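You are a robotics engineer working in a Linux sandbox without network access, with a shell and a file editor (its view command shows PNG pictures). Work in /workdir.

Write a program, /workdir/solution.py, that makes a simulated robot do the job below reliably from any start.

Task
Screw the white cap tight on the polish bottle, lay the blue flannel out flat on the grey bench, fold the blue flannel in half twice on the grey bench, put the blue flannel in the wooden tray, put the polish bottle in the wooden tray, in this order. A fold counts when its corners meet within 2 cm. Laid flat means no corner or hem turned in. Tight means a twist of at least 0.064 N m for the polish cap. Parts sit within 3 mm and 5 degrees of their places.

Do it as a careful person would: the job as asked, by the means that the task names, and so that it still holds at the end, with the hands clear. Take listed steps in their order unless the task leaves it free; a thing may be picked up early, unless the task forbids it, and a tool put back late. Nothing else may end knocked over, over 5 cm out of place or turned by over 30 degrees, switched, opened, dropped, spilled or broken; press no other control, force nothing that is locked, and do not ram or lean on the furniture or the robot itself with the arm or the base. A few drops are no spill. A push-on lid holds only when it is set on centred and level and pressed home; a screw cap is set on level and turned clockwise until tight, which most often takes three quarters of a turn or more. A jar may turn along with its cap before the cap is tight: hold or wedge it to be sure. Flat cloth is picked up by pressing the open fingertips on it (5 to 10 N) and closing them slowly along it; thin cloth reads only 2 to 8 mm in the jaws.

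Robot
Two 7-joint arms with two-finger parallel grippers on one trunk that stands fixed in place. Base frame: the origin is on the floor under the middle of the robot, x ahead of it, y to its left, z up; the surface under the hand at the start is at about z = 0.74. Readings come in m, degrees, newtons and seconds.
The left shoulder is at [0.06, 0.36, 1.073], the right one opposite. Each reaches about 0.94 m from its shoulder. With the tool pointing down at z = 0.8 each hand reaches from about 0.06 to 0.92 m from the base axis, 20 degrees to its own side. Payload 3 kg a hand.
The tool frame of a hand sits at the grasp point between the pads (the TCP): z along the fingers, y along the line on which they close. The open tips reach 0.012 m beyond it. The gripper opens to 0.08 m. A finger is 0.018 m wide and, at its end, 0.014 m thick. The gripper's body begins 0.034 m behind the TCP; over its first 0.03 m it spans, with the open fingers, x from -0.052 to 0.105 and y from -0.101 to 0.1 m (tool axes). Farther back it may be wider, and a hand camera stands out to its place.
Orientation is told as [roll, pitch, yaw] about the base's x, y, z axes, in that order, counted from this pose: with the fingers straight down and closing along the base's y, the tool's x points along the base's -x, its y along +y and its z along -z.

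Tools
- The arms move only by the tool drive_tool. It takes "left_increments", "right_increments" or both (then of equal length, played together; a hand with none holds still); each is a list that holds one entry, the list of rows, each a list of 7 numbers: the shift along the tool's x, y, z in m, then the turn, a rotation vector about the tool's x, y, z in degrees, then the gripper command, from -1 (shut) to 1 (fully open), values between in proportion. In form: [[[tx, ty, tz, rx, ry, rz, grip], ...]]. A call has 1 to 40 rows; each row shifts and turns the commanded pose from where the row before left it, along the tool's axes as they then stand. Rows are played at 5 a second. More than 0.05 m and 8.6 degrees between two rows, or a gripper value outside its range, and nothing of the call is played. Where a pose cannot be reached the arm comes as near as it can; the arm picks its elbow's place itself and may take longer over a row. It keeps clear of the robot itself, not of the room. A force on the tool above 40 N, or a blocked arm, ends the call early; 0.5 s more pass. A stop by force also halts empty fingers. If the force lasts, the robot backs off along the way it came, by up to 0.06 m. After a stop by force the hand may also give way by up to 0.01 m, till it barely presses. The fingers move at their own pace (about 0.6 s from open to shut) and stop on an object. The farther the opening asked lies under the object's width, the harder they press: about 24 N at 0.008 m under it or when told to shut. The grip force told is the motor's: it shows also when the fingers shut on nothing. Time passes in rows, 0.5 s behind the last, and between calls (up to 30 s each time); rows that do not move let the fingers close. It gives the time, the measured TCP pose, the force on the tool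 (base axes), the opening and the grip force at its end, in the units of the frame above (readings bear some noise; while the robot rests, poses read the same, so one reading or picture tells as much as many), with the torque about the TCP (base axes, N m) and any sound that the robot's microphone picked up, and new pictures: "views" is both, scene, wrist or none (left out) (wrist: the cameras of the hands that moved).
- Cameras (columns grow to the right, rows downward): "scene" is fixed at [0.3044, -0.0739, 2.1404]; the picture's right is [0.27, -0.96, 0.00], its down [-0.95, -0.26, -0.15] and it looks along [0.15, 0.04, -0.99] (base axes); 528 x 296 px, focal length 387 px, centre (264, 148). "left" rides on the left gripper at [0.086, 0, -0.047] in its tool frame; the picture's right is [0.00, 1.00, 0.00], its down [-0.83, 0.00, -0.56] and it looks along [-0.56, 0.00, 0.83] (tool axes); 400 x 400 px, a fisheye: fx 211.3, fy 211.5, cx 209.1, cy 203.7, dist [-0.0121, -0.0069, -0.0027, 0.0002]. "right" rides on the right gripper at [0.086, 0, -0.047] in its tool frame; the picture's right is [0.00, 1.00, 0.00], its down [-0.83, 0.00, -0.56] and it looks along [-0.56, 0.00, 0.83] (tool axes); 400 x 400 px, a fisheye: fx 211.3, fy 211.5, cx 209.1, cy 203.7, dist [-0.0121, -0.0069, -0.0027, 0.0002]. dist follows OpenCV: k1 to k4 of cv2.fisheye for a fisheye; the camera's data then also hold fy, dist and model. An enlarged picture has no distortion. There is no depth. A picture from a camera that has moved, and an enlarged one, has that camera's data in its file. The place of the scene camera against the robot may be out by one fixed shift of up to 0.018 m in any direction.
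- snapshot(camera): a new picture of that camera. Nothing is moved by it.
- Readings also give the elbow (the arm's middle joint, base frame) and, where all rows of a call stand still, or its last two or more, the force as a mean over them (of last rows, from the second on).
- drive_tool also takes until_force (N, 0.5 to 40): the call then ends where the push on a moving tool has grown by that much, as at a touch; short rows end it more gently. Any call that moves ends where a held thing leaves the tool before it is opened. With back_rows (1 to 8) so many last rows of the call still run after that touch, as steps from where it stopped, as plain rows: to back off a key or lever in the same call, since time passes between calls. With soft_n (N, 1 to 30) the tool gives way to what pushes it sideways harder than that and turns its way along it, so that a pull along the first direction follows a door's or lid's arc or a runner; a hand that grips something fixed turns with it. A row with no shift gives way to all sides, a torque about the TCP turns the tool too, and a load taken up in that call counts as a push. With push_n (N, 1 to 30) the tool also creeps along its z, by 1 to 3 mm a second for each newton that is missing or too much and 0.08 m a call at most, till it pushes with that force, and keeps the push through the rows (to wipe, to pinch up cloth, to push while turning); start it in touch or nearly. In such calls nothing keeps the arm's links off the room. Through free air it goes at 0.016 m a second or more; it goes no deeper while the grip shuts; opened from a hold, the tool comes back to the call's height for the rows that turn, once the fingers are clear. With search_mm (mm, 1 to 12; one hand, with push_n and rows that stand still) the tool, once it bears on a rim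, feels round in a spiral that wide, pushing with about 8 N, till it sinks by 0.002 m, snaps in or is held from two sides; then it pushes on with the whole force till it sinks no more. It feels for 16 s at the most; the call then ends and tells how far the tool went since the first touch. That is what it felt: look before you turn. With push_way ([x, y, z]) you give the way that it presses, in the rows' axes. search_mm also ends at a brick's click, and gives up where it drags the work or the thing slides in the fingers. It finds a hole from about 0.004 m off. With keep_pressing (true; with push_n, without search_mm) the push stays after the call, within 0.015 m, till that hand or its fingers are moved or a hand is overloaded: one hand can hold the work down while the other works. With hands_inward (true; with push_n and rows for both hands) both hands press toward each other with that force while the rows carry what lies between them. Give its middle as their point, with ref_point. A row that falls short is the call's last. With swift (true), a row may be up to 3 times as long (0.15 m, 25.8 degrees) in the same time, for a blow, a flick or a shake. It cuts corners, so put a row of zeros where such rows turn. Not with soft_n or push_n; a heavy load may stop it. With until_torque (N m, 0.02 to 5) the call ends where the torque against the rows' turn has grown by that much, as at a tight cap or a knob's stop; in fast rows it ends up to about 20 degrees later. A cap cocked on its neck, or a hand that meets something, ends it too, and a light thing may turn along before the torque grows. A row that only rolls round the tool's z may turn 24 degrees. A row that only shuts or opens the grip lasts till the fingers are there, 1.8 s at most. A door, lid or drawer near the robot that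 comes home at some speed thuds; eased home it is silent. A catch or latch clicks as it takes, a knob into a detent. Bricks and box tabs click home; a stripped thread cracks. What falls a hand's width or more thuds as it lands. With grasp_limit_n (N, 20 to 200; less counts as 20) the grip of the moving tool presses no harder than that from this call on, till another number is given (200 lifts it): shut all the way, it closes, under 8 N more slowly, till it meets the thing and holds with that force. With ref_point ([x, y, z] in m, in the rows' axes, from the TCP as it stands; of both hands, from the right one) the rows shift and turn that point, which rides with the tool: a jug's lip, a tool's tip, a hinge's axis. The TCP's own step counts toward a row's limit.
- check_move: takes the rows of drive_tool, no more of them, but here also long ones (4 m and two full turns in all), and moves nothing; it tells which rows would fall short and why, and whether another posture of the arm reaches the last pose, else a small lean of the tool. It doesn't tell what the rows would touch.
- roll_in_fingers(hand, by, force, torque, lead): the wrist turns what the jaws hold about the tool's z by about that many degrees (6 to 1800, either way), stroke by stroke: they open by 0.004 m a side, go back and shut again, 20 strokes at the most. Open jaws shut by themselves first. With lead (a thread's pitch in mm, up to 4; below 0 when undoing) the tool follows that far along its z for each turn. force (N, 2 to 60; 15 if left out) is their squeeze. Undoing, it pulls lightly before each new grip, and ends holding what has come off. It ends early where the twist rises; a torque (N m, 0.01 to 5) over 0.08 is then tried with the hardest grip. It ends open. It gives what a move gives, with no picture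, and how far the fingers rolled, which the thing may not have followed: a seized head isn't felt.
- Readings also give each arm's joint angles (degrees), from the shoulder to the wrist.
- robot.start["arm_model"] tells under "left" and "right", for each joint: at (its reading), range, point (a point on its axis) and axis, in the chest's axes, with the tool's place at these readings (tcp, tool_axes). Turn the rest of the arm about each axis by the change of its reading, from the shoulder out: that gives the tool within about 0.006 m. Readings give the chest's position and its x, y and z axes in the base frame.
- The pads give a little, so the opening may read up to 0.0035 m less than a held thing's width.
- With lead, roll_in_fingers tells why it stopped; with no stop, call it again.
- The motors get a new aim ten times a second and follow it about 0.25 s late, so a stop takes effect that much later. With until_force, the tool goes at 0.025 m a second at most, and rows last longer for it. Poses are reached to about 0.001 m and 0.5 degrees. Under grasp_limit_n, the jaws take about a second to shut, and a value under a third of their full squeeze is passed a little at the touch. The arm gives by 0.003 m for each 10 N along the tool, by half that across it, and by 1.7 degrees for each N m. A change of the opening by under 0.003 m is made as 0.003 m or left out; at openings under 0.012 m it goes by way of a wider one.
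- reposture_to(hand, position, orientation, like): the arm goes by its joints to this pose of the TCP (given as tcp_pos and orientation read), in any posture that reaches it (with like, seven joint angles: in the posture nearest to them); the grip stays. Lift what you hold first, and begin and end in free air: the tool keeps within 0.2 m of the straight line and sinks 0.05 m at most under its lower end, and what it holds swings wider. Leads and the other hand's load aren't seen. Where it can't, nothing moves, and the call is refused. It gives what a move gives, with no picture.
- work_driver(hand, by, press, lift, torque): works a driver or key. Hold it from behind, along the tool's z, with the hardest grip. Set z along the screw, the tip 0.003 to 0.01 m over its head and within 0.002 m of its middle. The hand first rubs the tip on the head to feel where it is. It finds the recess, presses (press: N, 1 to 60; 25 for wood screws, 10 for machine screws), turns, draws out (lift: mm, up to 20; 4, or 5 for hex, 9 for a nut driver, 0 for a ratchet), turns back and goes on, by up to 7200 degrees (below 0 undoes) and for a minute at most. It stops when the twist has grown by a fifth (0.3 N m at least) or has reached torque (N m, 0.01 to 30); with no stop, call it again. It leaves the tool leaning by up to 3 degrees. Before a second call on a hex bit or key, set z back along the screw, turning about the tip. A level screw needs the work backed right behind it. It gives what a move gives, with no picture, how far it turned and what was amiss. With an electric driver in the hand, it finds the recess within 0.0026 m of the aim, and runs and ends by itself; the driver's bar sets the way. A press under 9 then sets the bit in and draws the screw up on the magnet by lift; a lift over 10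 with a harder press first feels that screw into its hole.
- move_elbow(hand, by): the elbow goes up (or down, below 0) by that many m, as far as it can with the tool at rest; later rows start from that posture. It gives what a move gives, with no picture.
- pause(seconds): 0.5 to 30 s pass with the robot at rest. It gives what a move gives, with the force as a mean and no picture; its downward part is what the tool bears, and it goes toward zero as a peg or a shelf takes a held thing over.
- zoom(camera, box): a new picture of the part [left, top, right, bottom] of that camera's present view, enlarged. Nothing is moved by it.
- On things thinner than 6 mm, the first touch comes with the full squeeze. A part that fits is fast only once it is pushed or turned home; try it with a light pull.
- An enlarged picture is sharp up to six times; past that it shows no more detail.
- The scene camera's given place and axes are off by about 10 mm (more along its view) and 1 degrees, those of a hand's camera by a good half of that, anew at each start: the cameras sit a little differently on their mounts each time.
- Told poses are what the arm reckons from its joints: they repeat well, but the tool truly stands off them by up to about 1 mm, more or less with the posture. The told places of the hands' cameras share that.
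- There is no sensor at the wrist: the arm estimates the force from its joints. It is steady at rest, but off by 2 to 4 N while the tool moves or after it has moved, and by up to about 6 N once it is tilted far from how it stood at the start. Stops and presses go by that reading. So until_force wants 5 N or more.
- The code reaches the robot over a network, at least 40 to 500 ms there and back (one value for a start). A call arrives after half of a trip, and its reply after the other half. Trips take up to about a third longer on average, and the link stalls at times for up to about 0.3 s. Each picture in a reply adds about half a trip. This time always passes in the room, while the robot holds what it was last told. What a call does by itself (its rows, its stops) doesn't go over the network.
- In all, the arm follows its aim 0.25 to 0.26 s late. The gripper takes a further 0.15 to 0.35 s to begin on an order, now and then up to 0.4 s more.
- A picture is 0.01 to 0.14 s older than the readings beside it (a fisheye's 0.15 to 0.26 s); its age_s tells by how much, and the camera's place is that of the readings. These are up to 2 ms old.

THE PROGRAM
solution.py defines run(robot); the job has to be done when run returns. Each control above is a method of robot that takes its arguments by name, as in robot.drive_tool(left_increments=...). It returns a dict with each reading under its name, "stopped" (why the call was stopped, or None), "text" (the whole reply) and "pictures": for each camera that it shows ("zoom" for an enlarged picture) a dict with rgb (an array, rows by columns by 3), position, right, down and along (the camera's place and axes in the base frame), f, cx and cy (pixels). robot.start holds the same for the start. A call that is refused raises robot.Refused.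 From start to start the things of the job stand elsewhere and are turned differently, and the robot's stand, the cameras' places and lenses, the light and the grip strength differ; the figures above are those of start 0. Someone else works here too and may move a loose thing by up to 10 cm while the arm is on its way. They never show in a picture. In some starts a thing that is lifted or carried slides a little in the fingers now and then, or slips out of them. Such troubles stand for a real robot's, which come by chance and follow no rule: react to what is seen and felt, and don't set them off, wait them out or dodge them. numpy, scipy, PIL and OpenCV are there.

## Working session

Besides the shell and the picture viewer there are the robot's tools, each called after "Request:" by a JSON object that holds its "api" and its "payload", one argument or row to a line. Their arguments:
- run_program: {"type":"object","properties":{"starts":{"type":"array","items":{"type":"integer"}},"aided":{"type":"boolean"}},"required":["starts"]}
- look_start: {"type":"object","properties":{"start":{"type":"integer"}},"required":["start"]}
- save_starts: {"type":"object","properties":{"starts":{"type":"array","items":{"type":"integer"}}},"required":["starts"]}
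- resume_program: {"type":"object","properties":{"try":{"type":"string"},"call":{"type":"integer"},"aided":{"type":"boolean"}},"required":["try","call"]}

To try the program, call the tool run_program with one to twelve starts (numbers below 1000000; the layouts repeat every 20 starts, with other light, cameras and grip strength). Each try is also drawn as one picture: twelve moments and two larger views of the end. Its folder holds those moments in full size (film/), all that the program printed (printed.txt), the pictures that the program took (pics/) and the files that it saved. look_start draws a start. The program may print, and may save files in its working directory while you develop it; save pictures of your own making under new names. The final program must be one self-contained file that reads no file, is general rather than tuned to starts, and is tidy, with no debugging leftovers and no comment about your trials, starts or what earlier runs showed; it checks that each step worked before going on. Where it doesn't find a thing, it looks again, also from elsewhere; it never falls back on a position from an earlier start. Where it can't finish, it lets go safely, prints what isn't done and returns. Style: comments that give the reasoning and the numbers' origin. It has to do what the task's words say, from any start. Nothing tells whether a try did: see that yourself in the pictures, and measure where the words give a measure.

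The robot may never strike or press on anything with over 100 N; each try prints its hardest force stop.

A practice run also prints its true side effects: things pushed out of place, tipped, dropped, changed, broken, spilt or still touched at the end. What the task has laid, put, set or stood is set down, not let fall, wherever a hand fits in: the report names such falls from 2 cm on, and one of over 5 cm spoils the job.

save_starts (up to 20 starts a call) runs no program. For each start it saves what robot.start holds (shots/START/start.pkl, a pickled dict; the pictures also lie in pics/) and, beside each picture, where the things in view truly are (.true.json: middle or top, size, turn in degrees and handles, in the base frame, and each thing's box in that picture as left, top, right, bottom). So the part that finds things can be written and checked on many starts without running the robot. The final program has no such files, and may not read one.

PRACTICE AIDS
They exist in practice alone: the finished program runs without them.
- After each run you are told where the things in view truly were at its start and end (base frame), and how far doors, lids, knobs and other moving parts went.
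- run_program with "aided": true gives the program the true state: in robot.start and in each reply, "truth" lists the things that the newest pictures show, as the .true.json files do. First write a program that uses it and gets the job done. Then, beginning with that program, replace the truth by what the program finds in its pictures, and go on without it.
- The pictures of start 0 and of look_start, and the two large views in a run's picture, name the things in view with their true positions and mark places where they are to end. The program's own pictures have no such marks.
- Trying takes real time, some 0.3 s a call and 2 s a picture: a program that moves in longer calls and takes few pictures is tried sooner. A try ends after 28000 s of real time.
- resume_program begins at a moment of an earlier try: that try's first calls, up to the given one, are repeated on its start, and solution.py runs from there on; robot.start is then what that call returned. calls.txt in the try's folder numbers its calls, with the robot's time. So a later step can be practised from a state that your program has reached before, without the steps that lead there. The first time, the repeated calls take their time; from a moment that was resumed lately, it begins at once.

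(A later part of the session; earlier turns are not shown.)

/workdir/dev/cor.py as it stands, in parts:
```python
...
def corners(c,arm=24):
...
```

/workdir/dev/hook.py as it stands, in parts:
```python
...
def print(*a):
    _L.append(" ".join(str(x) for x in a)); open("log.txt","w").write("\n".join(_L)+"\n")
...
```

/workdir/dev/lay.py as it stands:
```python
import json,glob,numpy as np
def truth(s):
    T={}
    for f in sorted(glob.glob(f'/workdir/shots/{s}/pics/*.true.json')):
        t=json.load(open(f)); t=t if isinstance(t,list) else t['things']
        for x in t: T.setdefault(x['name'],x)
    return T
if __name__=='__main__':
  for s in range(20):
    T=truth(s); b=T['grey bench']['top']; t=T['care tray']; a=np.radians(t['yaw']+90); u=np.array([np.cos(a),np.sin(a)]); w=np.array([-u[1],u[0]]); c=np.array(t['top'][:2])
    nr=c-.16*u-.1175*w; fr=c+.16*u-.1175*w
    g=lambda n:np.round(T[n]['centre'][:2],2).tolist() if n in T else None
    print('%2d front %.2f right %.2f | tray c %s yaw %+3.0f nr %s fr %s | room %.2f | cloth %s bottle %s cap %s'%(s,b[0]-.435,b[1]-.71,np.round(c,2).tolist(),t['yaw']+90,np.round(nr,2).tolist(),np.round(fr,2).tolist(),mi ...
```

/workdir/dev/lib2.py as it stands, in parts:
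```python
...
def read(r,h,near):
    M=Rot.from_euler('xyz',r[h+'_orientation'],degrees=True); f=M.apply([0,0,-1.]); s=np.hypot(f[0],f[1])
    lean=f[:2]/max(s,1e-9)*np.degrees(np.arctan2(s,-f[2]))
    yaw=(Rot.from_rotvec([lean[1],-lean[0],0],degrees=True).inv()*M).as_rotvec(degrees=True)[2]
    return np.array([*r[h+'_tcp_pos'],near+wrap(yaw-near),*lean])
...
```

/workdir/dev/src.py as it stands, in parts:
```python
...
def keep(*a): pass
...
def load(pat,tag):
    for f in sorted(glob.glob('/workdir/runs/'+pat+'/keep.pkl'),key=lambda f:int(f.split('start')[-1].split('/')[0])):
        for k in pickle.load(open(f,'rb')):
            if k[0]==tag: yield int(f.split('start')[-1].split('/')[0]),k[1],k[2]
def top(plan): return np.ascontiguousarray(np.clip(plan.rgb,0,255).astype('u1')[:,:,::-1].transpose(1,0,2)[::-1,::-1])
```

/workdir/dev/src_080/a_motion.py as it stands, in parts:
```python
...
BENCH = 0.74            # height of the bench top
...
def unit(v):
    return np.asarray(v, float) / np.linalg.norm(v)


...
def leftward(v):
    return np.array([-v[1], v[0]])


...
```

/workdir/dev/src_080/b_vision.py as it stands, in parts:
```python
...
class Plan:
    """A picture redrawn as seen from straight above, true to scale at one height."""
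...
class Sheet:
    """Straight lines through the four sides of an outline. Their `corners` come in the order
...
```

```bash
cd /workdir; cat dev/st.py; for s in 1008 1009 1010 1011 1012 1013 1014 1015 1017 1018 1019 1005 1006 1007 1016; do d=runs/080_start$s; [ -d $d ] || continue; echo "== $s"; python3 dev/st.py "080_start$s" 'fold_again|slid|scoop|down|tray' 'transfer|outside' | tail -12 | cut -c1-170; done
```

```text
# compact summary: corner offsets (mm) from their mean, and the largest distance
import sys,glob,re,numpy as np,ast
for f in sorted(glob.glob('/workdir/runs/'+sys.argv[1]+'/log.txt'),key=lambda f:int(f.split('start')[-1].split('/')[0])):
    print('==',f.split('/')[-2]); L=open(f).read().split('\n')
    for i,l in enumerate(L):
        m=re.match(r'S (\w+) (\[\[.*\]\]) (\S+) (\S+)',l)
        if m and re.match(sys.argv[2],m[1]):
            C=np.array(ast.literal_eval(m[2]))*1000; D=np.linalg.norm(C[:,None]-C[None],axis=-1); v=lambda d:'(%d,%d)'%tuple(np.round(d[:2]))
            if float(m[3])>0.7: s='sides %d %d %d %d'%(D[0,1],D[1,2],D[2,3],D[3,0])
            elif D.max()>250: s='0-3 %s 1-2 %s'%(v(C[0]-C[3]),v(C[1]-C[2]))
            else: s=' '.join(v(c-C[3]) for c in C[:3])+' at %s MAX %d'%(v(C[3]),D.max())
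            print(' %-7s %s top%d z%s %s'%(m[1],m[3],1000*float(m[4])-740,','.join('%d'%z for z in C[:,2]-739.5),s),*re.findall(r' (w\d+\.\d)',L[i-1]))
        elif l.startswith(('FAILED',)) or (l.startswith('#') and len(sys.argv)>3 and re.search(sys.argv[3],l)): print(' ',l[:160])
        elif 'out of reach,' in l or 'above 40' in l: print(' ',l[:70], l[l.find('(row'):][:90])
== 1011
 fold_again 0.27 top25 z15,3,1,19 (30,-14) (22,-5) (26,-11) at (777,-117) MAX 33 w80.0
 slid    0.26 top25 z15,3,1,19 (-31,-9) (-20,-12) (-27,-10) at (728,-262) MAX 33 w80.0
  # transfer left [0.0, -0.001]
 scoop   0.26 top26 z15,3,1,19 (-32,-10) (-20,-12) (-27,-10) at (728,-263) MAX 33 w1.8
 tray    0.26 top25 z15,3,1,19 (-32,-10) (-20,-12) (-27,-10) at (728,-263) MAX 33 w80.0
  # outside 0.24891012641207783 [0.16, 0.198, 0.002] [0.001, 0.005, 0.002, 0.002]
 slid    0.26 top25 z15,3,1,19 (-32,-10) (-20,-12) (-27,-10) at (728,-263) MAX 33
  # transfer right [0.0, -0.002]
 scoop   0.24 top48 z15,3,1,19 (-32,-10) (-20,-13) (-27,-11) at (729,-255) MAX 34 w10.8
 down    0.24 top48 z15,9,6,24 (-33,-10) (-19,-14) (-24,-15) at (680,0) MAX 35 w10.8
 tray    0.27 top30 z15,8,6,24 (-34,-10) (-20,-14) (-25,-15) at (681,0) MAX 36 w39.4
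  # outside -0.01441579382934853 [0.162, 0.202, 0.001] [0.001, 0.005, 0.001, 0.003]
== 1012
  # outside 0.27663301913088667 [0.16, 0.2, 0.001] [0.002, 0.004, 0.002, 0.002]
 slid    0.27 top23 z3,5,14,1 (-4,-3) (-4,3) (14,-2) at (644,-359) MAX 21 w80.1
  # transfer right [0.007, -0.099]
 scoop   0.26 top23 z3,5,13,1 (-4,-3) (-3,3) (14,-2) at (646,-388) MAX 20 w0.0
 tray    0.27 top23 z3,5,13,1 (-4,-3) (-3,3) (14,-3) at (646,-388) MAX 20 w40.5
  # outside 0.28339674824774086 [0.16, 0.2, 0.001] [0.002, 0.004, 0.001, 0.002]
 slid    0.26 top23 z3,5,14,1 (-4,-3) (-3,3) (14,-2) at (643,-357) MAX 21 w80.1
  # transfer right [0.007, -0.099]
 scoop   0.27 top23 z3,5,13,1 (-4,-3) (-4,4) (14,-2) at (646,-385) MAX 20 w0.0
 tray    0.26 top23 z3,5,14,1 (-4,-3) (-3,4) (14,-2) at (646,-383) MAX 21 w40.2
  # outside 0.27491892034492854 [0.159, 0.2, 0.001] [0.002, 0.005, 0.001, 0.002]
  FAILED the flannel does not lie in the tray
== 1013
== 080_start1013
 fold_again 0.26 top19 z1,17,13,4 (6,-2) (-21,16) (4,-2) at (719,-293) MAX 36 w0.0
 slid    0.26 top19 z1,17,13,4 (6,-2) (-21,16) (4,-2) at (719,-293) MAX 36 w80.1
  # transfer right [0.0, 0.0]
 scoop   0.24 top43 z1,17,12,4 (5,-3) (-20,17) (4,-2) at (723,-281) MAX 35 w8.2
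 down    0.24 top46 z6,22,17,10 (6,-1) (-27,7) (3,1) at (755,-28) MAX 37 w8.0
 tray    0.25 top33 z6,22,17,10 (6,-1) (-28,7) (3,1) at (755,-28) MAX 38 w80.1
  # outside -0.009245105586902128 [0.158, 0.197, 0.001] [0.007, 0.001, 0.001, 0.005]
== 1014
  # outside 0.27922551952026264 [0.16, 0.204, 0.003] [0.012, 0.005, 0.006, 0.002]
 slid    0.27 top21 z3,11,13,1 (-3,-4) (3,-13) (9,-10) at (476,-323) MAX 18 w80.0
  # transfer right [0.013, -0.1]
 scoop   0.27 top21 z3,11,13,1 (-4,-3) (3,-12) (9,-10) at (480,-352) MAX 18 w0.0
 tray    0.27 top21 z3,11,13,1 (-4,-3) (3,-12) (9,-10) at (480,-352) MAX 18 w39.9
  # outside 0.2848194270731326 [0.161, 0.204, 0.002] [0.011, 0.005, 0.006, 0.003]
 slid    0.27 top21 z3,11,13,1 (-4,-3) (3,-12) (9,-10) at (474,-322) MAX 18 w80.0
  # transfer right [0.014, -0.1]
 scoop   0.27 top21 z3,11,13,1 (-3,-3) (3,-12) (9,-10) at (477,-351) MAX 18 w0.0
 tray    0.27 top21 z3,11,13,1 (-3,-3) (3,-12) (9,-10) at (477,-351) MAX 18 w39.8
  # outside 0.2835680044595774 [0.161, 0.204, 0.003] [0.012, 0.005, 0.006, 0.002]
  FAILED the flannel does not lie in the tray
== 1015
  # outside 0.2766623636265493 [0.157, 0.2, 0.001] [0.003, 0.004, 0.002, 0.001]
 slid    0.26 top17 z17,1,5,6 (8,-6) (1,1) (-1,-2) at (443,-207) MAX 18 w79.8
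  # transfer right [-0.011, -0.099]
 scoop   0.26 top17 z17,1,4,6 (9,-6) (1,2) (0,-1) at (440,-237) MAX 19 w0.0
 tray    0.26 top17 z17,1,4,6 (9,-6) (1,2) (0,-1) at (440,-237) MAX 19 w40.2
  # outside 0.2804442845393986 [0.157, 0.2, 0.001] [0.003, 0.004, 0.002, 0.001]
 slid    0.26 top17 z17,1,5,6 (8,-6) (0,1) (-1,-2) at (442,-207) MAX 19 w80.0
  # transfer right [-0.011, -0.099]
 scoop   0.26 top17 z17,1,5,6 (9,-6) (1,1) (0,-1) at (437,-236) MAX 19 w0.0
 tray    0.26 top17 z17,1,5,6 (9,-6) (1,1) (0,-1) at (437,-236) MAX 19 w39.8
  # outside 0.2809074338651147 [0.157, 0.2, 0.001] [0.003, 0.004, 0.002, 0.001]
  FAILED the flannel does not lie in the tray
== 1017
== 080_start1017
 fold_again 0.26 top16 z2,4,16,1 (6,1) (2,-5) (-6,1) at (681,-189) MAX 18 w79.9
 slid    0.27 top17 z3,4,15,1 (-5,-2) (-3,4) (6,1) at (497,-385) MAX 16 w79.9
  # transfer right [0.0, -0.0]
 scoop   0.24 top40 z2,4,15,1 (-6,-2) (-4,5) (5,2) at (499,-373) MAX 17 w7.5
 down    0.24 top43 z9,10,21,12 (-14,23) (-13,29) (-4,26) at (505,-135) MAX 31 w7.1
 tray    0.27 top28 z9,10,21,12 (-14,24) (-13,29) (-4,26) at (505,-135) MAX 31 w20.4
  # outside -0.004872221381469255 [0.158, 0.214, 0.002] [0.01, 0.015, 0.0, 0.001]
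== 1018
  # outside 0.2500706821796788 [0.157, 0.198, 0.002] [0.008, 0.0, 0.002, 0.001]
 slid    0.27 top22 z7,8,22,2 (-7,-1) (-4,12) (4,15) at (586,-329) MAX 25
  # transfer right [-0.0, -0.001]
 scoop   0.22 top63 z8,8,19,2 (-6,0) (-5,13) (-4,28) at (578,-314) MAX 33 w3.7
 tray    0.25 top30 z7,8,19,2 (-6,0) (-4,13) (1,19) at (574,-331) MAX 25 w40.2
  # outside 0.2617096822827307 [0.157, 0.193, 0.006] [0.012, 0.001, 0.004, 0.002]
 slid    0.25 top30 z7,8,19,2 (-6,0) (-4,13) (1,19) at (574,-331) MAX 25
  # transfer right [0.0, 0.0]
 scoop   0.22 top65 z8,8,19,2 (-7,0) (-4,13) (1,24) at (562,-312) MAX 29 w3.7
 tray    0.25 top35 z7,8,18,2 (-7,0) (-4,14) (3,19) at (558,-326) MAX 25 w39.8
  # outside 0.2699082583947764 [0.157, 0.192, 0.011] [0.01, 0.0, 0.004, 0.006]
  FAILED the flannel does not lie in the tray
== 1019
  # outside 0.280675256780361 [0.157, 0.203, 0.001] [0.001, 0.001, 0.007, 0.008]
 slid    0.27 top30 z19,3,1,17 (20,1) (23,4) (29,6) at (603,-381) MAX 33 w79.6
  # transfer right [-0.002, -0.099]
 scoop   0.27 top30 z19,3,1,17 (19,1) (22,4) (29,6) at (603,-410) MAX 33 w0.0
 tray    0.27 top30 z19,3,1,17 (19,1) (22,4) (29,6) at (603,-410) MAX 33 w39.8
  # outside 0.28232054309566285 [0.157, 0.203, 0.001] [0.001, 0.0, 0.007, 0.007]
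 slid    0.27 top30 z19,3,1,17 (20,1) (23,4) (29,6) at (603,-381) MAX 33 w79.6
  # transfer right [-0.001, -0.1]
 scoop   0.27 top30 z19,3,1,17 (19,0) (22,4) (29,5) at (604,-410) MAX 33 w0.0
 tray    0.27 top30 z19,3,1,17 (19,0) (22,4) (28,6) at (604,-409) MAX 32 w39.8
  # outside 0.28149607598296467 [0.156, 0.204, 0.002] [0.001, 0.001, 0.006, 0.007]
  FAILED the flannel does not lie in the tray
== 1005
 fold_again 0.26 top17 z4,17,16,1 (7,6) (-4,3) (-6,6) at (626,1) MAX 17 w80.0
 slid    0.26 top17 z4,17,15,1 (-8,-5) (4,-2) (7,-6) at (503,-205) MAX 18 w80.0
  # transfer right [-0.0, -0.099]
 scoop   0.25 top17 z4,17,15,1 (-7,-6) (5,-3) (7,-7) at (503,-228) MAX 17 w0.0
 tray    0.25 top17 z4,17,15,1 (-7,-6) (5,-3) (7,-7) at (503,-228) MAX 17 w39.8
  # outside 0.26930669120155754 [0.159, 0.199, 0.001] [0.002, 0.003, 0.003, 0.002]
 slid    0.25 top17 z3,17,15,1 (-8,-5) (4,-3) (7,-6) at (503,-210) MAX 19 w79.8
  # transfer right [-0.0, -0.001]
 scoop   0.23 top44 z4,18,16,1 (-7,-5) (4,-2) (7,-6) at (503,-200) MAX 18 w8.8
 down    0.23 top47 z13,24,22,6 (-8,3) (3,6) (5,2) at (501,57) MAX 19 w8.3
 tray    0.26 top24 z13,24,22,6 (-8,3) (3,6) (5,2) at (501,57) MAX 19 w0.0
  # outside -0.014069384451346464 [0.161, 0.2, 0.001] [0.003, 0.002, 0.004, 0.002]
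== 1006
  # outside 0.2791065247361133 [0.155, 0.198, 0.008] [0.011, 0.005, 0.011, 0.002]
 slid    0.26 top33 z1,8,30,3 (29,-1) (-68,0) (21,1) at (558,-407) MAX 97 w80.1
  # transfer right [0.014, -0.099]
 scoop   0.25 top36 z1,8,30,3 (29,0) (-78,21) (21,1) at (563,-426) MAX 109 w2.1
 tray    0.26 top32 z1,9,29,3 (29,-1) (-67,0) (22,2) at (560,-420) MAX 96 w40.3
  # outside 0.2650300795224034 [0.156, 0.198, 0.006] [0.012, 0.006, 0.011, 0.002]
 slid    0.26 top32 z1,9,29,3 (29,-1) (-67,0) (22,2) at (560,-420) MAX 96
  # transfer right [0.015, -0.1]
 scoop   0.25 top34 z1,14,30,3 (29,-1) (-74,11) (22,1) at (564,-438) MAX 104 w1.8
 tray    0.25 top32 z1,8,30,3 (29,-1) (-70,3) (21,1) at (564,-438) MAX 99 w40.6
  # outside 0.2873610760814706 [0.158, 0.197, 0.006] [0.014, 0.007, 0.011, 0.002]
  FAILED the flannel does not lie in the tray
== 1007
  # outside 0.20759882141742264 [0.156, 0.198, 0.001] [0.0, 0.001, 0.006, 0.001]
  409 slide:1160 t960+1.1(6) r[0.858, -0.21, 0.758][-1, -4, 35] w80.0 F[ (row 2: the arm is stretched; short by 0.002 m and 0.0 degrees)
 slid    0.26 top21 z1,18,9,7 (7,4) (-20,-5) (5,4) at (967,-251) MAX 33 w80.0
  414 draw_in:1309 t974+5.5(8) l[0.815, -0.148, 0.918][-34, -12, 37] w60 (row 22: the arm is stretched; short by 0.011 m and 4.0 degrees)
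 tray    0.26 top21 z1,18,9,7 (7,4) (-20,-5) (5,4) at (967,-251) MAX 33 w80.0
  # outside 0.2111273550078288 [0.156, 0.198, 0.001] [0.0, 0.001, 0.007, 0.001]
  423 slide:1160 t994+1.0(5) r[0.864, -0.209, 0.758][-2, -6, 34] w79.8 F (row 2: the arm is stretched; short by 0.002 m and 0.0 degrees)
 slid    0.26 top21 z1,18,9,7 (7,4) (-20,-5) (6,4) at (969,-255) MAX 33 w80.0
  428 draw_in:1309 t1009+6.2(8) l[0.822, -0.148, 0.919][-37, -14, 36] w6 (row 22: the arm is stretched; short by 0.011 m and 4.0 degrees)
 tray    0.26 top21 z1,18,9,7 (7,4) (-20,-5) (6,4) at (969,-255) MAX 33 w80.0
  # outside 0.21553716401153178 [0.156, 0.198, 0.001] [0.0, 0.001, 0.006, 0.001]
  FAILED the flannel does not lie in the tray
== 1016
== 080_start1016
  FAILED the flannel's folds do not come out even
```

```bash
cd /workdir; cat src/e_bottle.py | sed -n 225,338p; python3 dev/lay.py
```

```text
        to its stop; then the bottle turns along, against a friction of 26 N x 0.3 x 0.014 m = 0.11 N m."""
        arms = self.arms
        yaw = bearing(outward(hand, self.xy)) + 150 - 45 * SIDE[hand]       # from here the wrist has 290 degrees
        strokes = [(12, 290), (12, 270), (20, 150), (26, 45)]
        if arms.opening[hand] == 0:
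            strokes.insert(0, (12, np.clip(arms.pose[hand][3] - yaw + 290, 8, 120)))
        for push, angle in strokes:
            if arms.opening[hand] > 0:
                arms.must({hand: [pose(self.xy, max(arms.pose[hand][2], SEATED - 0.002), arms.pose[hand][3])]})
                arms.must({hand: [moved(arms.pose[hand], yaw=yaw)]}, turn=20)
                arms.must({hand: [pose(self.xy, SEATED - 0.003, yaw), (None, 0.0)]})
            self.check_width(hand, 2 * CAP_RADIUS)
            here = arms.pose[hand]
            arms.must({hand: [None] * int(push / 4) + [moved(here, yaw=here[3] - angle)]},
                      turn=min(20, angle / 8), push_n=push)
            things('turned')  # DEV
            self.xy = arms.pose[hand][:2]
            self.release(hand, 0.04)

    def cap_height(self, hand):
        """Feels how far the top stands over that of a cap that is screwed down; a bare neck gives -0.005."""
        arms = self.arms
        self.look_at(hand)
        q = pose(self.xy, CAPPED + TIPS + 0.015, arms.pose[hand][3])
        arms.must({hand: [(moved(q, up=0.02), 0.0), q, None]})
        arms.go({hand: [moved(q, up=-0.025)]}, step=0.002, until_force=5)
        height = arms.pose[hand][2] - TIPS - CAPPED
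        print('# cap height', height)  # DEV
        arms.must({hand: [q, (None, 0.04)]})
        return height

    def let_go(self):
        """Sets down what a hand still holds, and lifts both hands clear."""
        arms = self.arms
        for hand in HANDS:
            if arms.opening[hand] < 0.002 and arms.width[hand] > 0.01:
                arms.go({hand: [moved(arms.pose[hand], z=BENCH + CAP_GRIP)]}, until_force=5)
                self.release(hand, min(0.08, arms.width[hand] + 0.02))
            if arms.pose[hand][2] < CLEAR:
                arms.go({hand: [moved(arms.pose[hand], z=CLEAR + 0.02)]})

    def close(self):
        """Screws the cap on tight."""
        lost = self.xy is None
        for _ in range(10):
            try:
                if lost:
                    self.locate()
                if self.capped:
                    hand = handier(self.xy)
                    self.capped = self.cap_height(hand) > -0.0025
                if not self.capped:
                    hand = self.take_cap()
                    self.set_cap(hand)
                self.turn_cap(hand)
                if abs(self.cap_height(hand)) < 0.0017:
                    return
            except Failed as trouble:
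                print('# trouble', trouble); things('trouble')  # DEV
                self.let_go()
                lost = True
        raise Failed("the cap is not screwed on")

    def carry(self, hand, spot):
        arms = self.arms
        # it is taken with the lean that the far end of its way needs, so that it stays upright
        far = max(self.xy, spot, key=lambda xy: np.linalg.norm(xy - SHOULDER[hand][:2]))
        q = reaching(hand, pose(far, BENCH + BODY_GRIP, bearing(outward(hand, far))), 25)
        if q is None:
            raise Failed("the bottle's place is out of reach")
        start, end = (moved(q, xy - far, z=self.ground(xy) + BODY_GRIP) for xy in (self.xy, spot))
        arms.must({hand: [(moved(start, z=CAPPED + EYE), 0.07), moved(start, z=CAPPED + 0.03)]})
        arms.must({hand: [start]}, until_force=6)
        arms.must({hand: [(None, 0.0)]})
        self.check_width(hand, 2 * BOTTLE_RADIUS)
        over = RIM + BODY_GRIP + 0.017
        arms.must({hand: [moved(start, z=over), moved(end, z=over), moved(end, up=0.02)]}, step=0.02)
        self.xy = spot
        arms.go({hand: [moved(end, up=-0.008)]}, step=0.003, until_force=5)
        self.release(hand, 0.07)
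        things('moved')  # DEV

    def move(self, spot):
        """Stands the bottle on a spot."""
        for _ in range(6):
            try:
                hand = handier(self.xy, spot)
                self.look_at(hand)
                if np.linalg.norm(self.xy - spot) < 0.012:
                    return
                self.carry(hand, spot)
            except Failed as trouble:
                print('# trouble', trouble); things('trouble')  # DEV
                self.let_go()
                self.locate()
        raise Failed("the bottle could not be moved")

    def before_tray(self, across):
        """A spot on the free strip between the tray and the bench's edge."""
        near = self.site.tray.at(-TRAY[0] / 2, across)
        return np.array([(self.site.front + near[0]) / 2, near[1]])

    def stand_aside(self):
        """The left gripper needs 0.19 m beside the flannel."""
        if self.xy[1] < self.site.left + 0.19:
            self.move(np.maximum(self.before_tray(0.085), (0, self.site.left + 0.22)))

    def into_tray(self, outline):
        """Stands it between the flannel, whose outline is given, and the tray's far end."""
        self.site.look_at_tray()
        tray = self.site.tray
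        last = TRAY[0] / 2 - 0.005 - BOTTLE_RADIUS
        first = min(last, tray.local(outline)[:, 0].max() + BOTTLE_RADIUS)
        self.move(tray.at(min(first + 0.025, (first + last) / 2), 0.05))
 0 front 0.31 right -0.59 | tray c [0.64, -0.01] yaw -12 nr [0.46, -0.1] fr [0.77, -0.16] | room 0.43 | cloth [0.52, -0.34] bottle [0.39, -0.17] cap [0.39, -0.02]
 1 front 0.31 right -0.59 | tray c [0.62, 0.02] yaw  +2 nr [0.46, -0.1] fr [0.78, -0.09] | room 0.49 | cloth [0.58, -0.37] bottle [0.41, 0.14] cap [0.32, -0.17]
 2 front 0.36 right -0.54 | tray c [0.75, 0.08] yaw  -1 nr [0.59, -0.03] fr [0.91, -0.04] | room 0.50 | cloth [0.63, -0.33] bottle [0.52, -0.02] cap [0.5, 0.06]
 3 front 0.41 right -0.49 | tray c [0.71, 0.1] yaw  +3 nr [0.56, -0.02] fr [0.88, -0.0] | room 0.47 | cloth [0.63, -0.26] bottle [0.44, 0.3] cap [0.46, -0.03]
 4 front 0.31 right -0.59 | tray c [0.62, -0.02] yaw  +3 nr [0.46, -0.14] fr [0.78, -0.13] | room 0.45 | cloth [0.53, -0.34] bottle [0.37, -0.09] cap [0.37, -0.02]
 5 front 0.26 right -0.44 | tray c [0.63, 0.15] yaw  +0 nr [0.47, 0.04] fr [0.79, 0.04] | room 0.48 | cloth [0.51, -0.22] bottle [0.4, 0.24] cap [0.41, 0.01]
 6 front 0.26 right -0.64 | tray c [0.51, -0.06] yaw  +6 nr [0.36, -0.2] fr [0.68, -0.16] | room 0.45 | cloth [0.45, -0.41] bottle [0.39, -0.25] cap [0.3, 0.14]
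 7 front 0.31 right -0.59 | tray c [0.72, 0.01] yaw +11 nr [0.58, -0.13] fr [0.9, -0.07] | room 0.46 | cloth [0.6, -0.4] bottle [0.48, -0.01] cap [0.36, 0.11]
 8 front 0.26 right -0.34 | tray c [0.62, 0.26] yaw  +2 nr [0.46, 0.14] fr [0.78, 0.15] | room 0.48 | cloth [0.47, -0.08] bottle [0.4, 0.23] cap [0.44, 0.05]
 9 front 0.36 right -0.54 | tray c [0.72, 0.03] yaw  -2 nr [0.56, -0.08] fr [0.88, -0.09] | room 0.45 | cloth [0.57, -0.32] bottle [0.49, 0.13] cap [0.48, 0.04]
10 front 0.26 right -0.64 | tray c [0.54, -0.04] yaw  -3 nr [0.38, -0.15] fr [0.7, -0.17] | room 0.48 | cloth [0.53, -0.47] bottle [0.32, 0.03] cap [0.32, -0.07]
11 front 0.41 right -0.49 | tray c [0.77, 0.11] yaw +11 nr [0.63, -0.04] fr [0.95, 0.02] | room 0.45 | cloth [0.63, -0.28] bottle [0.55, -0.06] cap [0.5, 0.18]
12 front 0.41 right -0.59 | tray c [0.75, 0.01] yaw  +5 nr [0.6, -0.12] fr [0.92, -0.09] | room 0.47 | cloth [0.68, -0.38] bottle [0.5, 0.05] cap [0.53, -0.1]
13 front 0.41 right -0.49 | tray c [0.72, 0.08] yaw  +5 nr [0.57, -0.05] fr [0.89, -0.02] | room 0.44 | cloth [0.61, -0.26] bottle [0.46, 0.25] cap [0.44, -0.03]
14 front 0.26 right -0.54 | tray c [0.56, 0.05] yaw  +8 nr [0.42, -0.09] fr [0.73, -0.04] | room 0.45 | cloth [0.54, -0.29] bottle [0.34, -0.01] cap [0.35, 0.17]
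15 front 0.26 right -0.44 | tray c [0.61, 0.14] yaw  -7 nr [0.44, 0.04] fr [0.75, -0.0] | room 0.44 | cloth [0.48, -0.21] bottle [0.3, -0.01] cap [0.37, 0.25]
16 front 0.41 right -0.69 | tray c [0.7, -0.09] yaw  -2 nr [0.54, -0.2] fr [0.86, -0.22] | room 0.48 | cloth [0.71, -0.46] bottle [0.49, 0.03] cap [0.46, -0.16]
17 front 0.26 right -0.64 | tray c [0.63, -0.03] yaw  -1 nr [0.47, -0.14] fr [0.79, -0.15] | room 0.50 | cloth [0.5, -0.39] bottle [0.34, 0.04] cap [0.37, -0.28]
18 front 0.36 right -0.54 | tray c [0.73, 0.03] yaw  -1 nr [0.57, -0.08] fr [0.89, -0.09] | room 0.46 | cloth [0.66, -0.28] bottle [0.49, 0.03] cap [0.47, 0.16]
19 front 0.36 right -0.59 | tray c [0.62, -0.02] yaw  -1 nr [0.46, -0.13] fr [0.78, -0.14] | room 0.45 | cloth [0.68, -0.34] bottle [0.44, -0.21] cap [0.43, 0.15]
```

```bash
cd /workdir; cat dev/src.py; cat > dev/mar.py <<'E'
exec(open('/workdir/dev/src.py').read())
import glob,pickle
ims=[]
for f in sorted(glob.glob('/workdir/runs/080_*/keep.pkl')):
    D=pickle.load(open(f,'rb'))
    for tag,th,T in D:
        if tag!='look' or th[2] is None: continue
        s=Sheet(th[2])
        if abs(s.length-0.196)<0.02 and abs(s.width-0.314)<0.02:
            C=np.array(T['blue flannel']['own_corners'])
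            rgb,origin=th[0].astype('f4'),th[1]
            row=[]
            for k,sg in ((0,1),(1,-1)):
                c=s.corners[k]; far=s.corners[3-k]; a=unit(far-c); b=-sg*leftward(a)
                u,v=np.meshgrid(np.arange(-0.01,0.03,0.0005),np.arange(-0.01,0.12,0.0005))
                P=c+u[...,None]*b+v[...,None]*a; px=((P-origin)/0.001-0.5).astype('f4')
                im=cv2.remap(rgb,px[...,0],px[...,1],cv2.INTER_CUBIC)
                m=np.median(im[60:,40:].mean(2)); row.append(np.clip((im.mean(2)/m-0.6)*300,0,255))
                near=C[np.argsort(np.linalg.norm(C[:,:2]-c,axis=1))[:2]]; near=near[np.argsort(near[:,2])]
                print(f.split('/')[-2],k,'upper inward by %.1f'%(1000*(near[1,:2]-near[0,:2])@b),end=' | ')
            print(); ims.append(np.hstack(row+[np.zeros((260,6))])); break
cv2.imwrite('/workdir/dev/m.png',cv2.resize(np.vstack([np.hstack(ims[:6]),np.hstack((ims[6:]+[ims[0]*0]*6)[:6])]),None,fx=1.5,fy=1.5))
E
python3 dev/mar.py
```

```text
import glob
for f in sorted(glob.glob('/workdir/src/*.py')): exec(open(f).read())
def keep(*a): pass
import pickle,sys; sys.path.insert(0,'/workdir/dev'); from mont import mont
def load(pat,tag):
    for f in sorted(glob.glob('/workdir/runs/'+pat+'/keep.pkl'),key=lambda f:int(f.split('start')[-1].split('/')[0])):
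        for k in pickle.load(open(f,'rb')):
            if k[0]==tag: yield int(f.split('start')[-1].split('/')[0]),k[1],k[2]
def top(plan): return np.ascontiguousarray(np.clip(plan.rgb,0,255).astype('u1')[:,:,::-1].transpose(1,0,2)[::-1,::-1])
080_start1005 0 upper inward by -7.9 | 080_start1005 1 upper inward by 6.0 | 
080_start1006 0 upper inward by -6.6 | 080_start1006 1 upper inward by -32.1 | 
080_start1007 0 upper inward by -1.9 | 080_start1007 1 upper inward by 7.0 | 
080_start1011 0 upper inward by 51.6 | 080_start1011 1 upper inward by -52.7 | 
080_start1012 0 upper inward by -6.0 | 080_start1012 1 upper inward by 4.0 | 
080_start1013 0 upper inward by -6.0 | 080_start1013 1 upper inward by 8.0 | 
080_start1014 0 upper inward by -5.9 | 080_start1014 1 upper inward by 8.0 | 
080_start1015 0 upper inward by -3.0 | 080_start1015 1 upper inward by 8.0 | 
080_start1017 0 upper inward by -6.0 | 080_start1017 1 upper inward by 4.0 | 
080_start1018 0 upper inward by -8.9 | 080_start1018 1 upper inward by 8.0 | 
080_start1019 0 upper inward by -3.0 | 080_start1019 1 upper inward by 5.0 | [ WARN:0@2.238] global loadsave.cpp:1063 imwrite_ Unsupported depth image for selected encoder is fallbacked to CV_8U.
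```

View /workdir/dev/m.png

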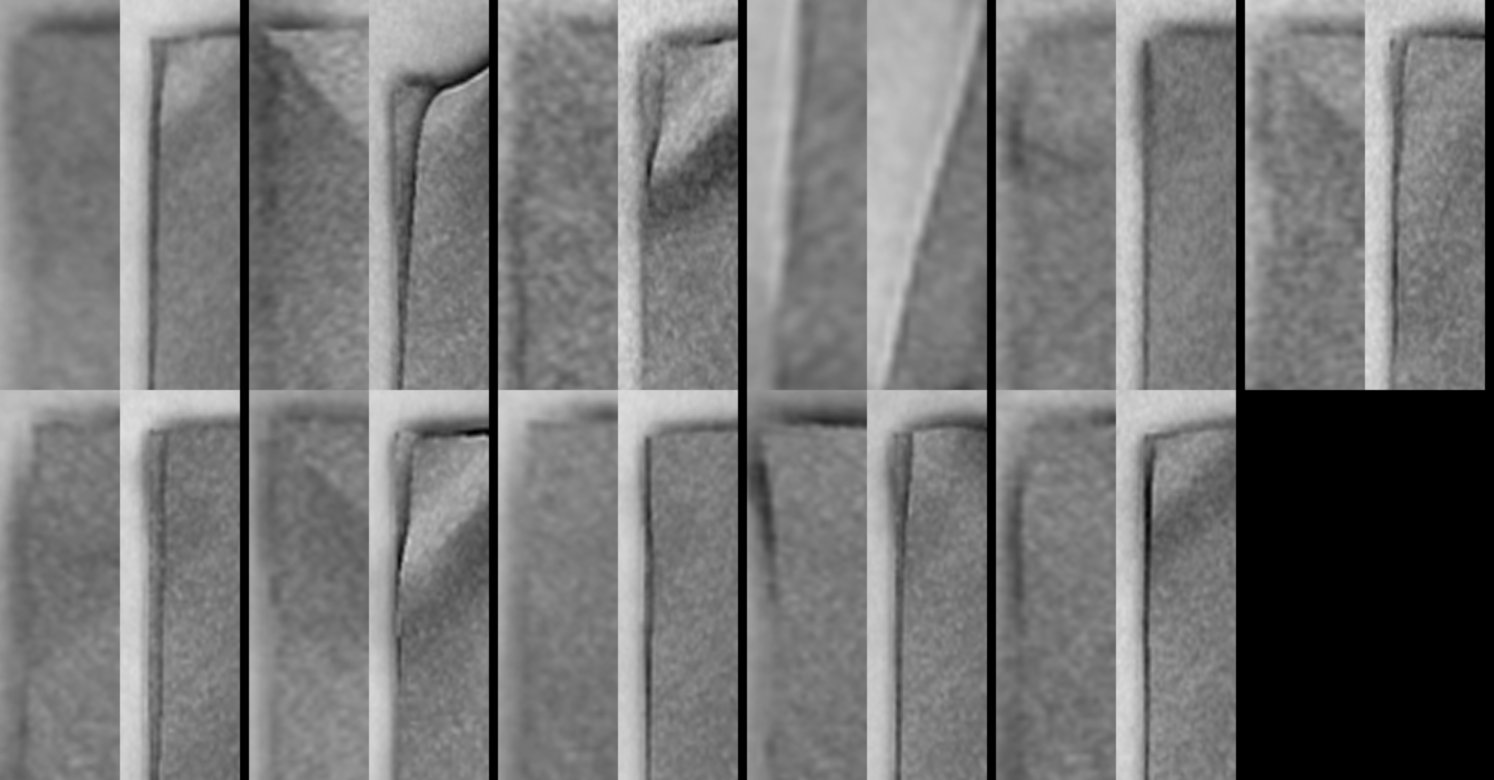

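```bash
cd /workdir; cat dev/par.py; python3 dev/par.py | tail -40
```

```text
import glob,re,ast,numpy as np,collections,sys
T=collections.Counter()
for f in sorted(glob.glob('/workdir/runs/076*/log.txt')+glob.glob('/workdir/runs/08*/log.txt')):
    L=open(f).read().split('\n'); seq=[]
    for i,l in enumerate(L):
        m=re.match(r'take (\w+) (-?\d+) (\[.*?\]) (\[.*?\]) (\S+)',l)
        if m:
            C=np.array(ast.literal_eval(re.match(r'S \w* ?(\[\[.*\]\])',L[i+1])[1])); tip=np.array(ast.literal_eval(m[3]))
            d=np.linalg.norm(C[:,:2]-tip,axis=1); k=d.argmin()
            w=next((float(re.search(r' w(\d+\.\d)',x)[1]) for x in L[i+2:i+9] if re.match(r'\d+ stroke',x)),None)
            w2=[float(re.search(r' w(\d+\.\d)',x)[1]) for x in L[i+2:i+8] if re.match(r'\d+ pinch',x)]
            if d[k]<0.012 and w is not None:
                ok=w2[-1]>1.5; T[(k%2,abs(int(m[2])),ok)]+=1; seq.append('%s%d/%s:%s'%(m[1][0],k,m[2],w2[-1]))
            else: seq.append('%s?/%s:%s'%(m[1][0],m[2],w2[-1] if w2 else None))
        if l.startswith('apart'): seq.append('A%.0f'%(1000*float(l.split()[1])))
        if l.startswith('# skew'): 
            print(f.split('/')[-2],' '.join(seq[-7:]),l[:14]); seq=[]
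print(sorted(T.items()))
076_start980 r2/0:2.6 l3/-90:2.6 A260 # skew -0.0022
076_start981 r3/90:2.4 r2/0:2.4 l3/-90:2.4 A259 # skew -0.0266
076_start982 r?/90:2.4 r2/0:2.8 l3/-90:2.4 A257 # skew -0.0012
076_start982 r3/0:2.4 l2/-90:2.1 A266 # skew -0.0111
076_start982 r2/0:2.8 l0/-90:2.1 A268 # skew -0.0186
076_start983 r2/0:2.3 l3/-90:2.5 A260 # skew -0.0104
076_start984 r2/0:2.3 l3/-90:2.6 A258 # skew -0.0121
076_start985 r2/0:2.4 l3/-90:2.7 A250 # skew -0.0269
076_start987 r3/90:2.7 r2/0:2.2 l3/-90:2.7 A256 # skew -0.0131
076_start988 r2/0:2.5 l3/-90:2.7 A261 # skew -0.0110
076_start989 r2/0:2.3 l3/-90:2.3 A262 # skew -0.0220
076_start990 r3/90:2.4 r2/0:2.4 l3/-90:2.4 A247 # skew -0.0232
080_start1005 r2/0:2.2 l3/-90:2.7 A260 # skew -0.0148
080_start1006 l?/0:33.9 r?/0:2.4 l0/-90:2.4 A338 r0/0:2.8 l1/-90:2.4 A268 # skew 0.01369
080_start1007 A225 r3/0:0.0 r3/-90:2.3 l0/0:2.8 A340 r0/0:3.0 l1/-90:2.8 # skew 0.00448
080_start1011 r0/0:2.5 l3/-90:2.4 A344 r3/0:0.0 r3/-90:2.9 l2/0:2.5 A260 # skew -0.0044
080_start1012 r3/90:2.4 r?/0:2.4 l3/-90:2.7 A270 # skew -0.0081
080_start1013 r?/0:0.0 r?/-90:3.1 l0/0:2.4 A352 r0/0:2.7 l1/-90:2.7 A263 # skew 0.00078
080_start1014 r2/0:3.0 l3/-90:2.2 A265 # skew -0.0331
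080_start1015 r3/0:0.0 r3/-90:2.9 l0/0:2.5 A343 r0/0:2.5 l1/-90:2.7 A262 # skew -0.0086
080_start1016 A235 r?/0:2.1 l0/0:2.3 A318 r0/0:2.8 l1/-90:2.5 A258 # skew -0.0130
080_start1016  # skew -0.0129
080_start1016  # skew -0.0125
080_start1017 r2/0:2.4 l3/-90:2.7 A249 # skew -0.0055
080_start1018 r3/90:2.2 r2/0:2.5 l3/-90:2.2 A267 # skew -0.0134
080_start1019 r3/90:2.7 r2/0:2.3 l3/-90:2.7 A247 # skew 0.00536
[((np.int64(0), 0, False), 1), ((np.int64(0), 0, True), 46), ((np.int64(0), 90, False), 4), ((np.int64(0), 90, True), 6), ((np.int64(1), 0, False), 8), ((np.int64(1), 0, True), 10), ((np.int64(1), 90, False), 1), ((np.int64(1), 90, True), 51)]
```

```bash
cd /workdir; cat > dev/mar2.py <<'E'
exec(open('/workdir/dev/src.py').read())
ims=[]
for s,(pic,white,xy,_,_),T in load('082_*','end'):
    p=Plan([pic],xy,0.06,BENCH+0.003,0.0005); ims.append(top(p)); print(pic['position'],xy,pic['rgb'].shape)
cv2.imwrite('/workdir/dev/m.png',cv2.resize(np.hstack(ims),None,fx=2.5,fy=2.5))
E
python3 dev/mar2.py
```

```text
[0.23850612 0.00321173 0.90530334] [0.28827925 0.00473902] (400, 400, 3)
[ 0.25147704 -0.31402059  0.92456499] [ 0.28766499 -0.31500038] (400, 400, 3)
```

View /workdir/dev/m.png

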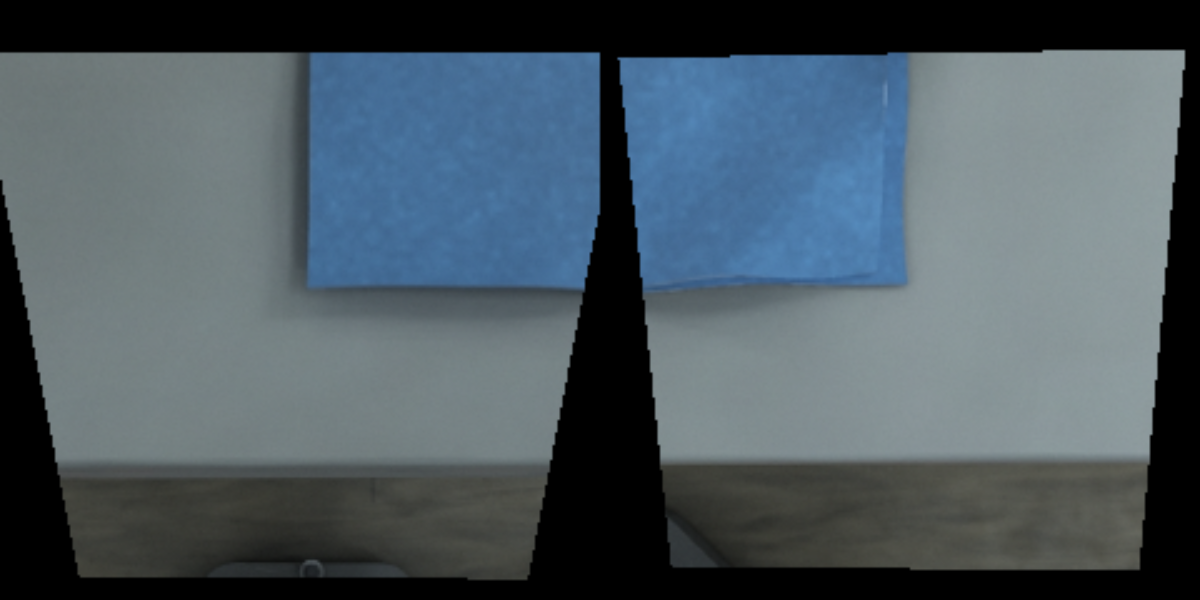

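```bash
cd /workdir; python3 dev/st.py '08[24]*' '.' 'sheet|target'; ls runs/084_start1005 | tr '\n' ' '; cat dev/sh.py; python3 dev/sh.py 084 8 30 'right|zoom'
```

```text
== 084_start1005
 fold_once 0.51 top8 z5,3,1,1 0-3 (-6,8) 1-2 (2,6) w29.4
  # sheet [0.195, 0.317, 0.002] [0.002, 0.004, 0.0, 0.001] [[0.288, 0.005], [0.288, -0.315], [0.484, -0.313], [0.484, 0.0]]
 swept   0.48 top20 z6,4,1,1 0-3 (-5,8) 1-2 (-1,5) w7.7
 carry   0.32 top125 z6,107,100,1 (-6,8) (12,-189) (15,-192) at (293,-19) MAX 222 w7.5
  # target [0.289, -0.008]
 carry   0.25 top94 z6,75,69,1 (-6,8) (10,-96) (13,-98) at (293,-19) MAX 125 w7.5
  # target [0.289, -0.009]
 carry   0.25 top45 z6,27,17,1 (-6,9) (6,-61) (8,-63) at (293,-19) MAX 74 w7.5
 opened  0.25 top36 z5,16,19,1 (-6,9) (-4,2) (-5,-1) at (293,-19) MAX 18 w79.5
 lifted  0.25 top36 z5,16,19,1 (-6,9) (-4,2) (-5,-1) at (293,-19) MAX 18 w79.5
 wiped   0.26 top19 z4,16,19,1 (-7,7) (-5,1) (-8,-4) at (281,-24) MAX 20 w0.0
 fold_again 0.26 top19 z4,16,19,1 (-7,7) (-5,1) (-8,-4) at (281,-24) MAX 20 w0.0
  # sheet [0.2, 0.158, 0.002] [0.005, 0.004, 0.004, 0.006] [[0.27, -0.019], [0.304, -0.175], [0.495, -0.127], [0.466, 0.026]]
 fixed   0.26 top19 z4,16,19,1 (-7,7) (-5,1) (-8,-4) at (281,-24) MAX 20 w80.0
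== 082_start1005
 fold_once 0.51 top8 z5,3,1,1 0-3 (-6,8) 1-2 (2,6) w29.4
  # sheet [0.196, 0.317, 0.002] [0.002, 0.005, 0.0, 0.002] [[0.288, 0.005], [0.288, -0.315], [0.484, -0.313], [0.484, 0.001]]
 fixed   0.51 top8 z5,3,1,1 0-3 (-6,8) 1-2 (2,6) w80.0
 fixed   0.51 top8 z5,3,1,1 0-3 (-6,8) 1-2 (2,6) w80.0
 swept   0.48 top20 z7,3,1,1 0-3 (-6,8) 1-2 (-1,6) w7.7
 carry   0.31 top121 z7,97,91,1 (-6,8) (27,-201) (36,-207) at (294,-18) MAX 234 w7.7
  # target [0.289, -0.009]
 carry   0.25 top91 z6,66,60,1 (-6,8) (11,-100) (18,-108) at (294,-18) MAX 130 w7.7
  # target [0.29, -0.009]
 carry   0.24 top47 z6,22,12,1 (-6,8) (4,-59) (9,-67) at (294,-18) MAX 76 w7.7
 opened  0.25 top44 z4,12,13,1 (-6,8) (-3,7) (-4,4) at (294,-18) MAX 13 w79.8
 wiped   0.25 top50 z3,14,14,1 (-6,8) (-1,7) (-5,3) at (294,-18) MAX 14 w79.8
 fold_again 0.25 top50 z3,14,14,1 (-6,8) (-1,7) (-5,3) at (294,-18) MAX 14 w79.8
  # sheet [0.198, 0.155, 0.001] [0.003, 0.006, 0.002, 0.002] [[0.287, -0.007], [0.284, -0.172], [0.482, -0.156], [0.485, -0.011]]
 fixed   0.25 top50 z3,14,14,1 (-6,8) (-1,7) (-5,3) at (294,-18) MAX 14 w79.8
c001_right.jpg c002_zoom.jpg c003_right.jpg c007_right.jpg c008_right.jpg c009_right.jpg c010_right.jpg c011_right.jpg c013_right.jpg c015_right.jpg c016_zoom.jpg c017_right.jpg c018_zoom.jpg calls.txt film film.png keep.pkl log.txt pics printed.txt solution.py # montage of a run's wrist pictures: python3 dev/sh.py RUN from to [hand]
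import sys,glob,re,cv2,numpy as np
fs=[f for f in sorted(glob.glob('/workdir/runs/%s*/c*.jpg'%sys.argv[1])) if int(sys.argv[2])<=int(f.split('/')[-1][1:4])<=int(sys.argv[3]) and (len(sys.argv)<5 or re.search(sys.argv[4],f.split('/')[-1]))]
ims=[]
for f in fs:
    im=cv2.imread(f)
    if 'zoom' not in f: im=im[120:400,60:340]
    im=cv2.resize(im,(420,420),interpolation=cv2.INTER_CUBIC); cv2.putText(im,f.split('/')[-1][:-4],(4,16),0,0.55,(0,255,255),1); ims.append(im)
n=4
while len(ims)%n: ims.append(np.zeros_like(ims[0]))
cv2.imwrite('/workdir/dev/m.png',np.vstack([np.hstack(ims[i:i+n]) for i in range(0,len(ims),n)]))
```

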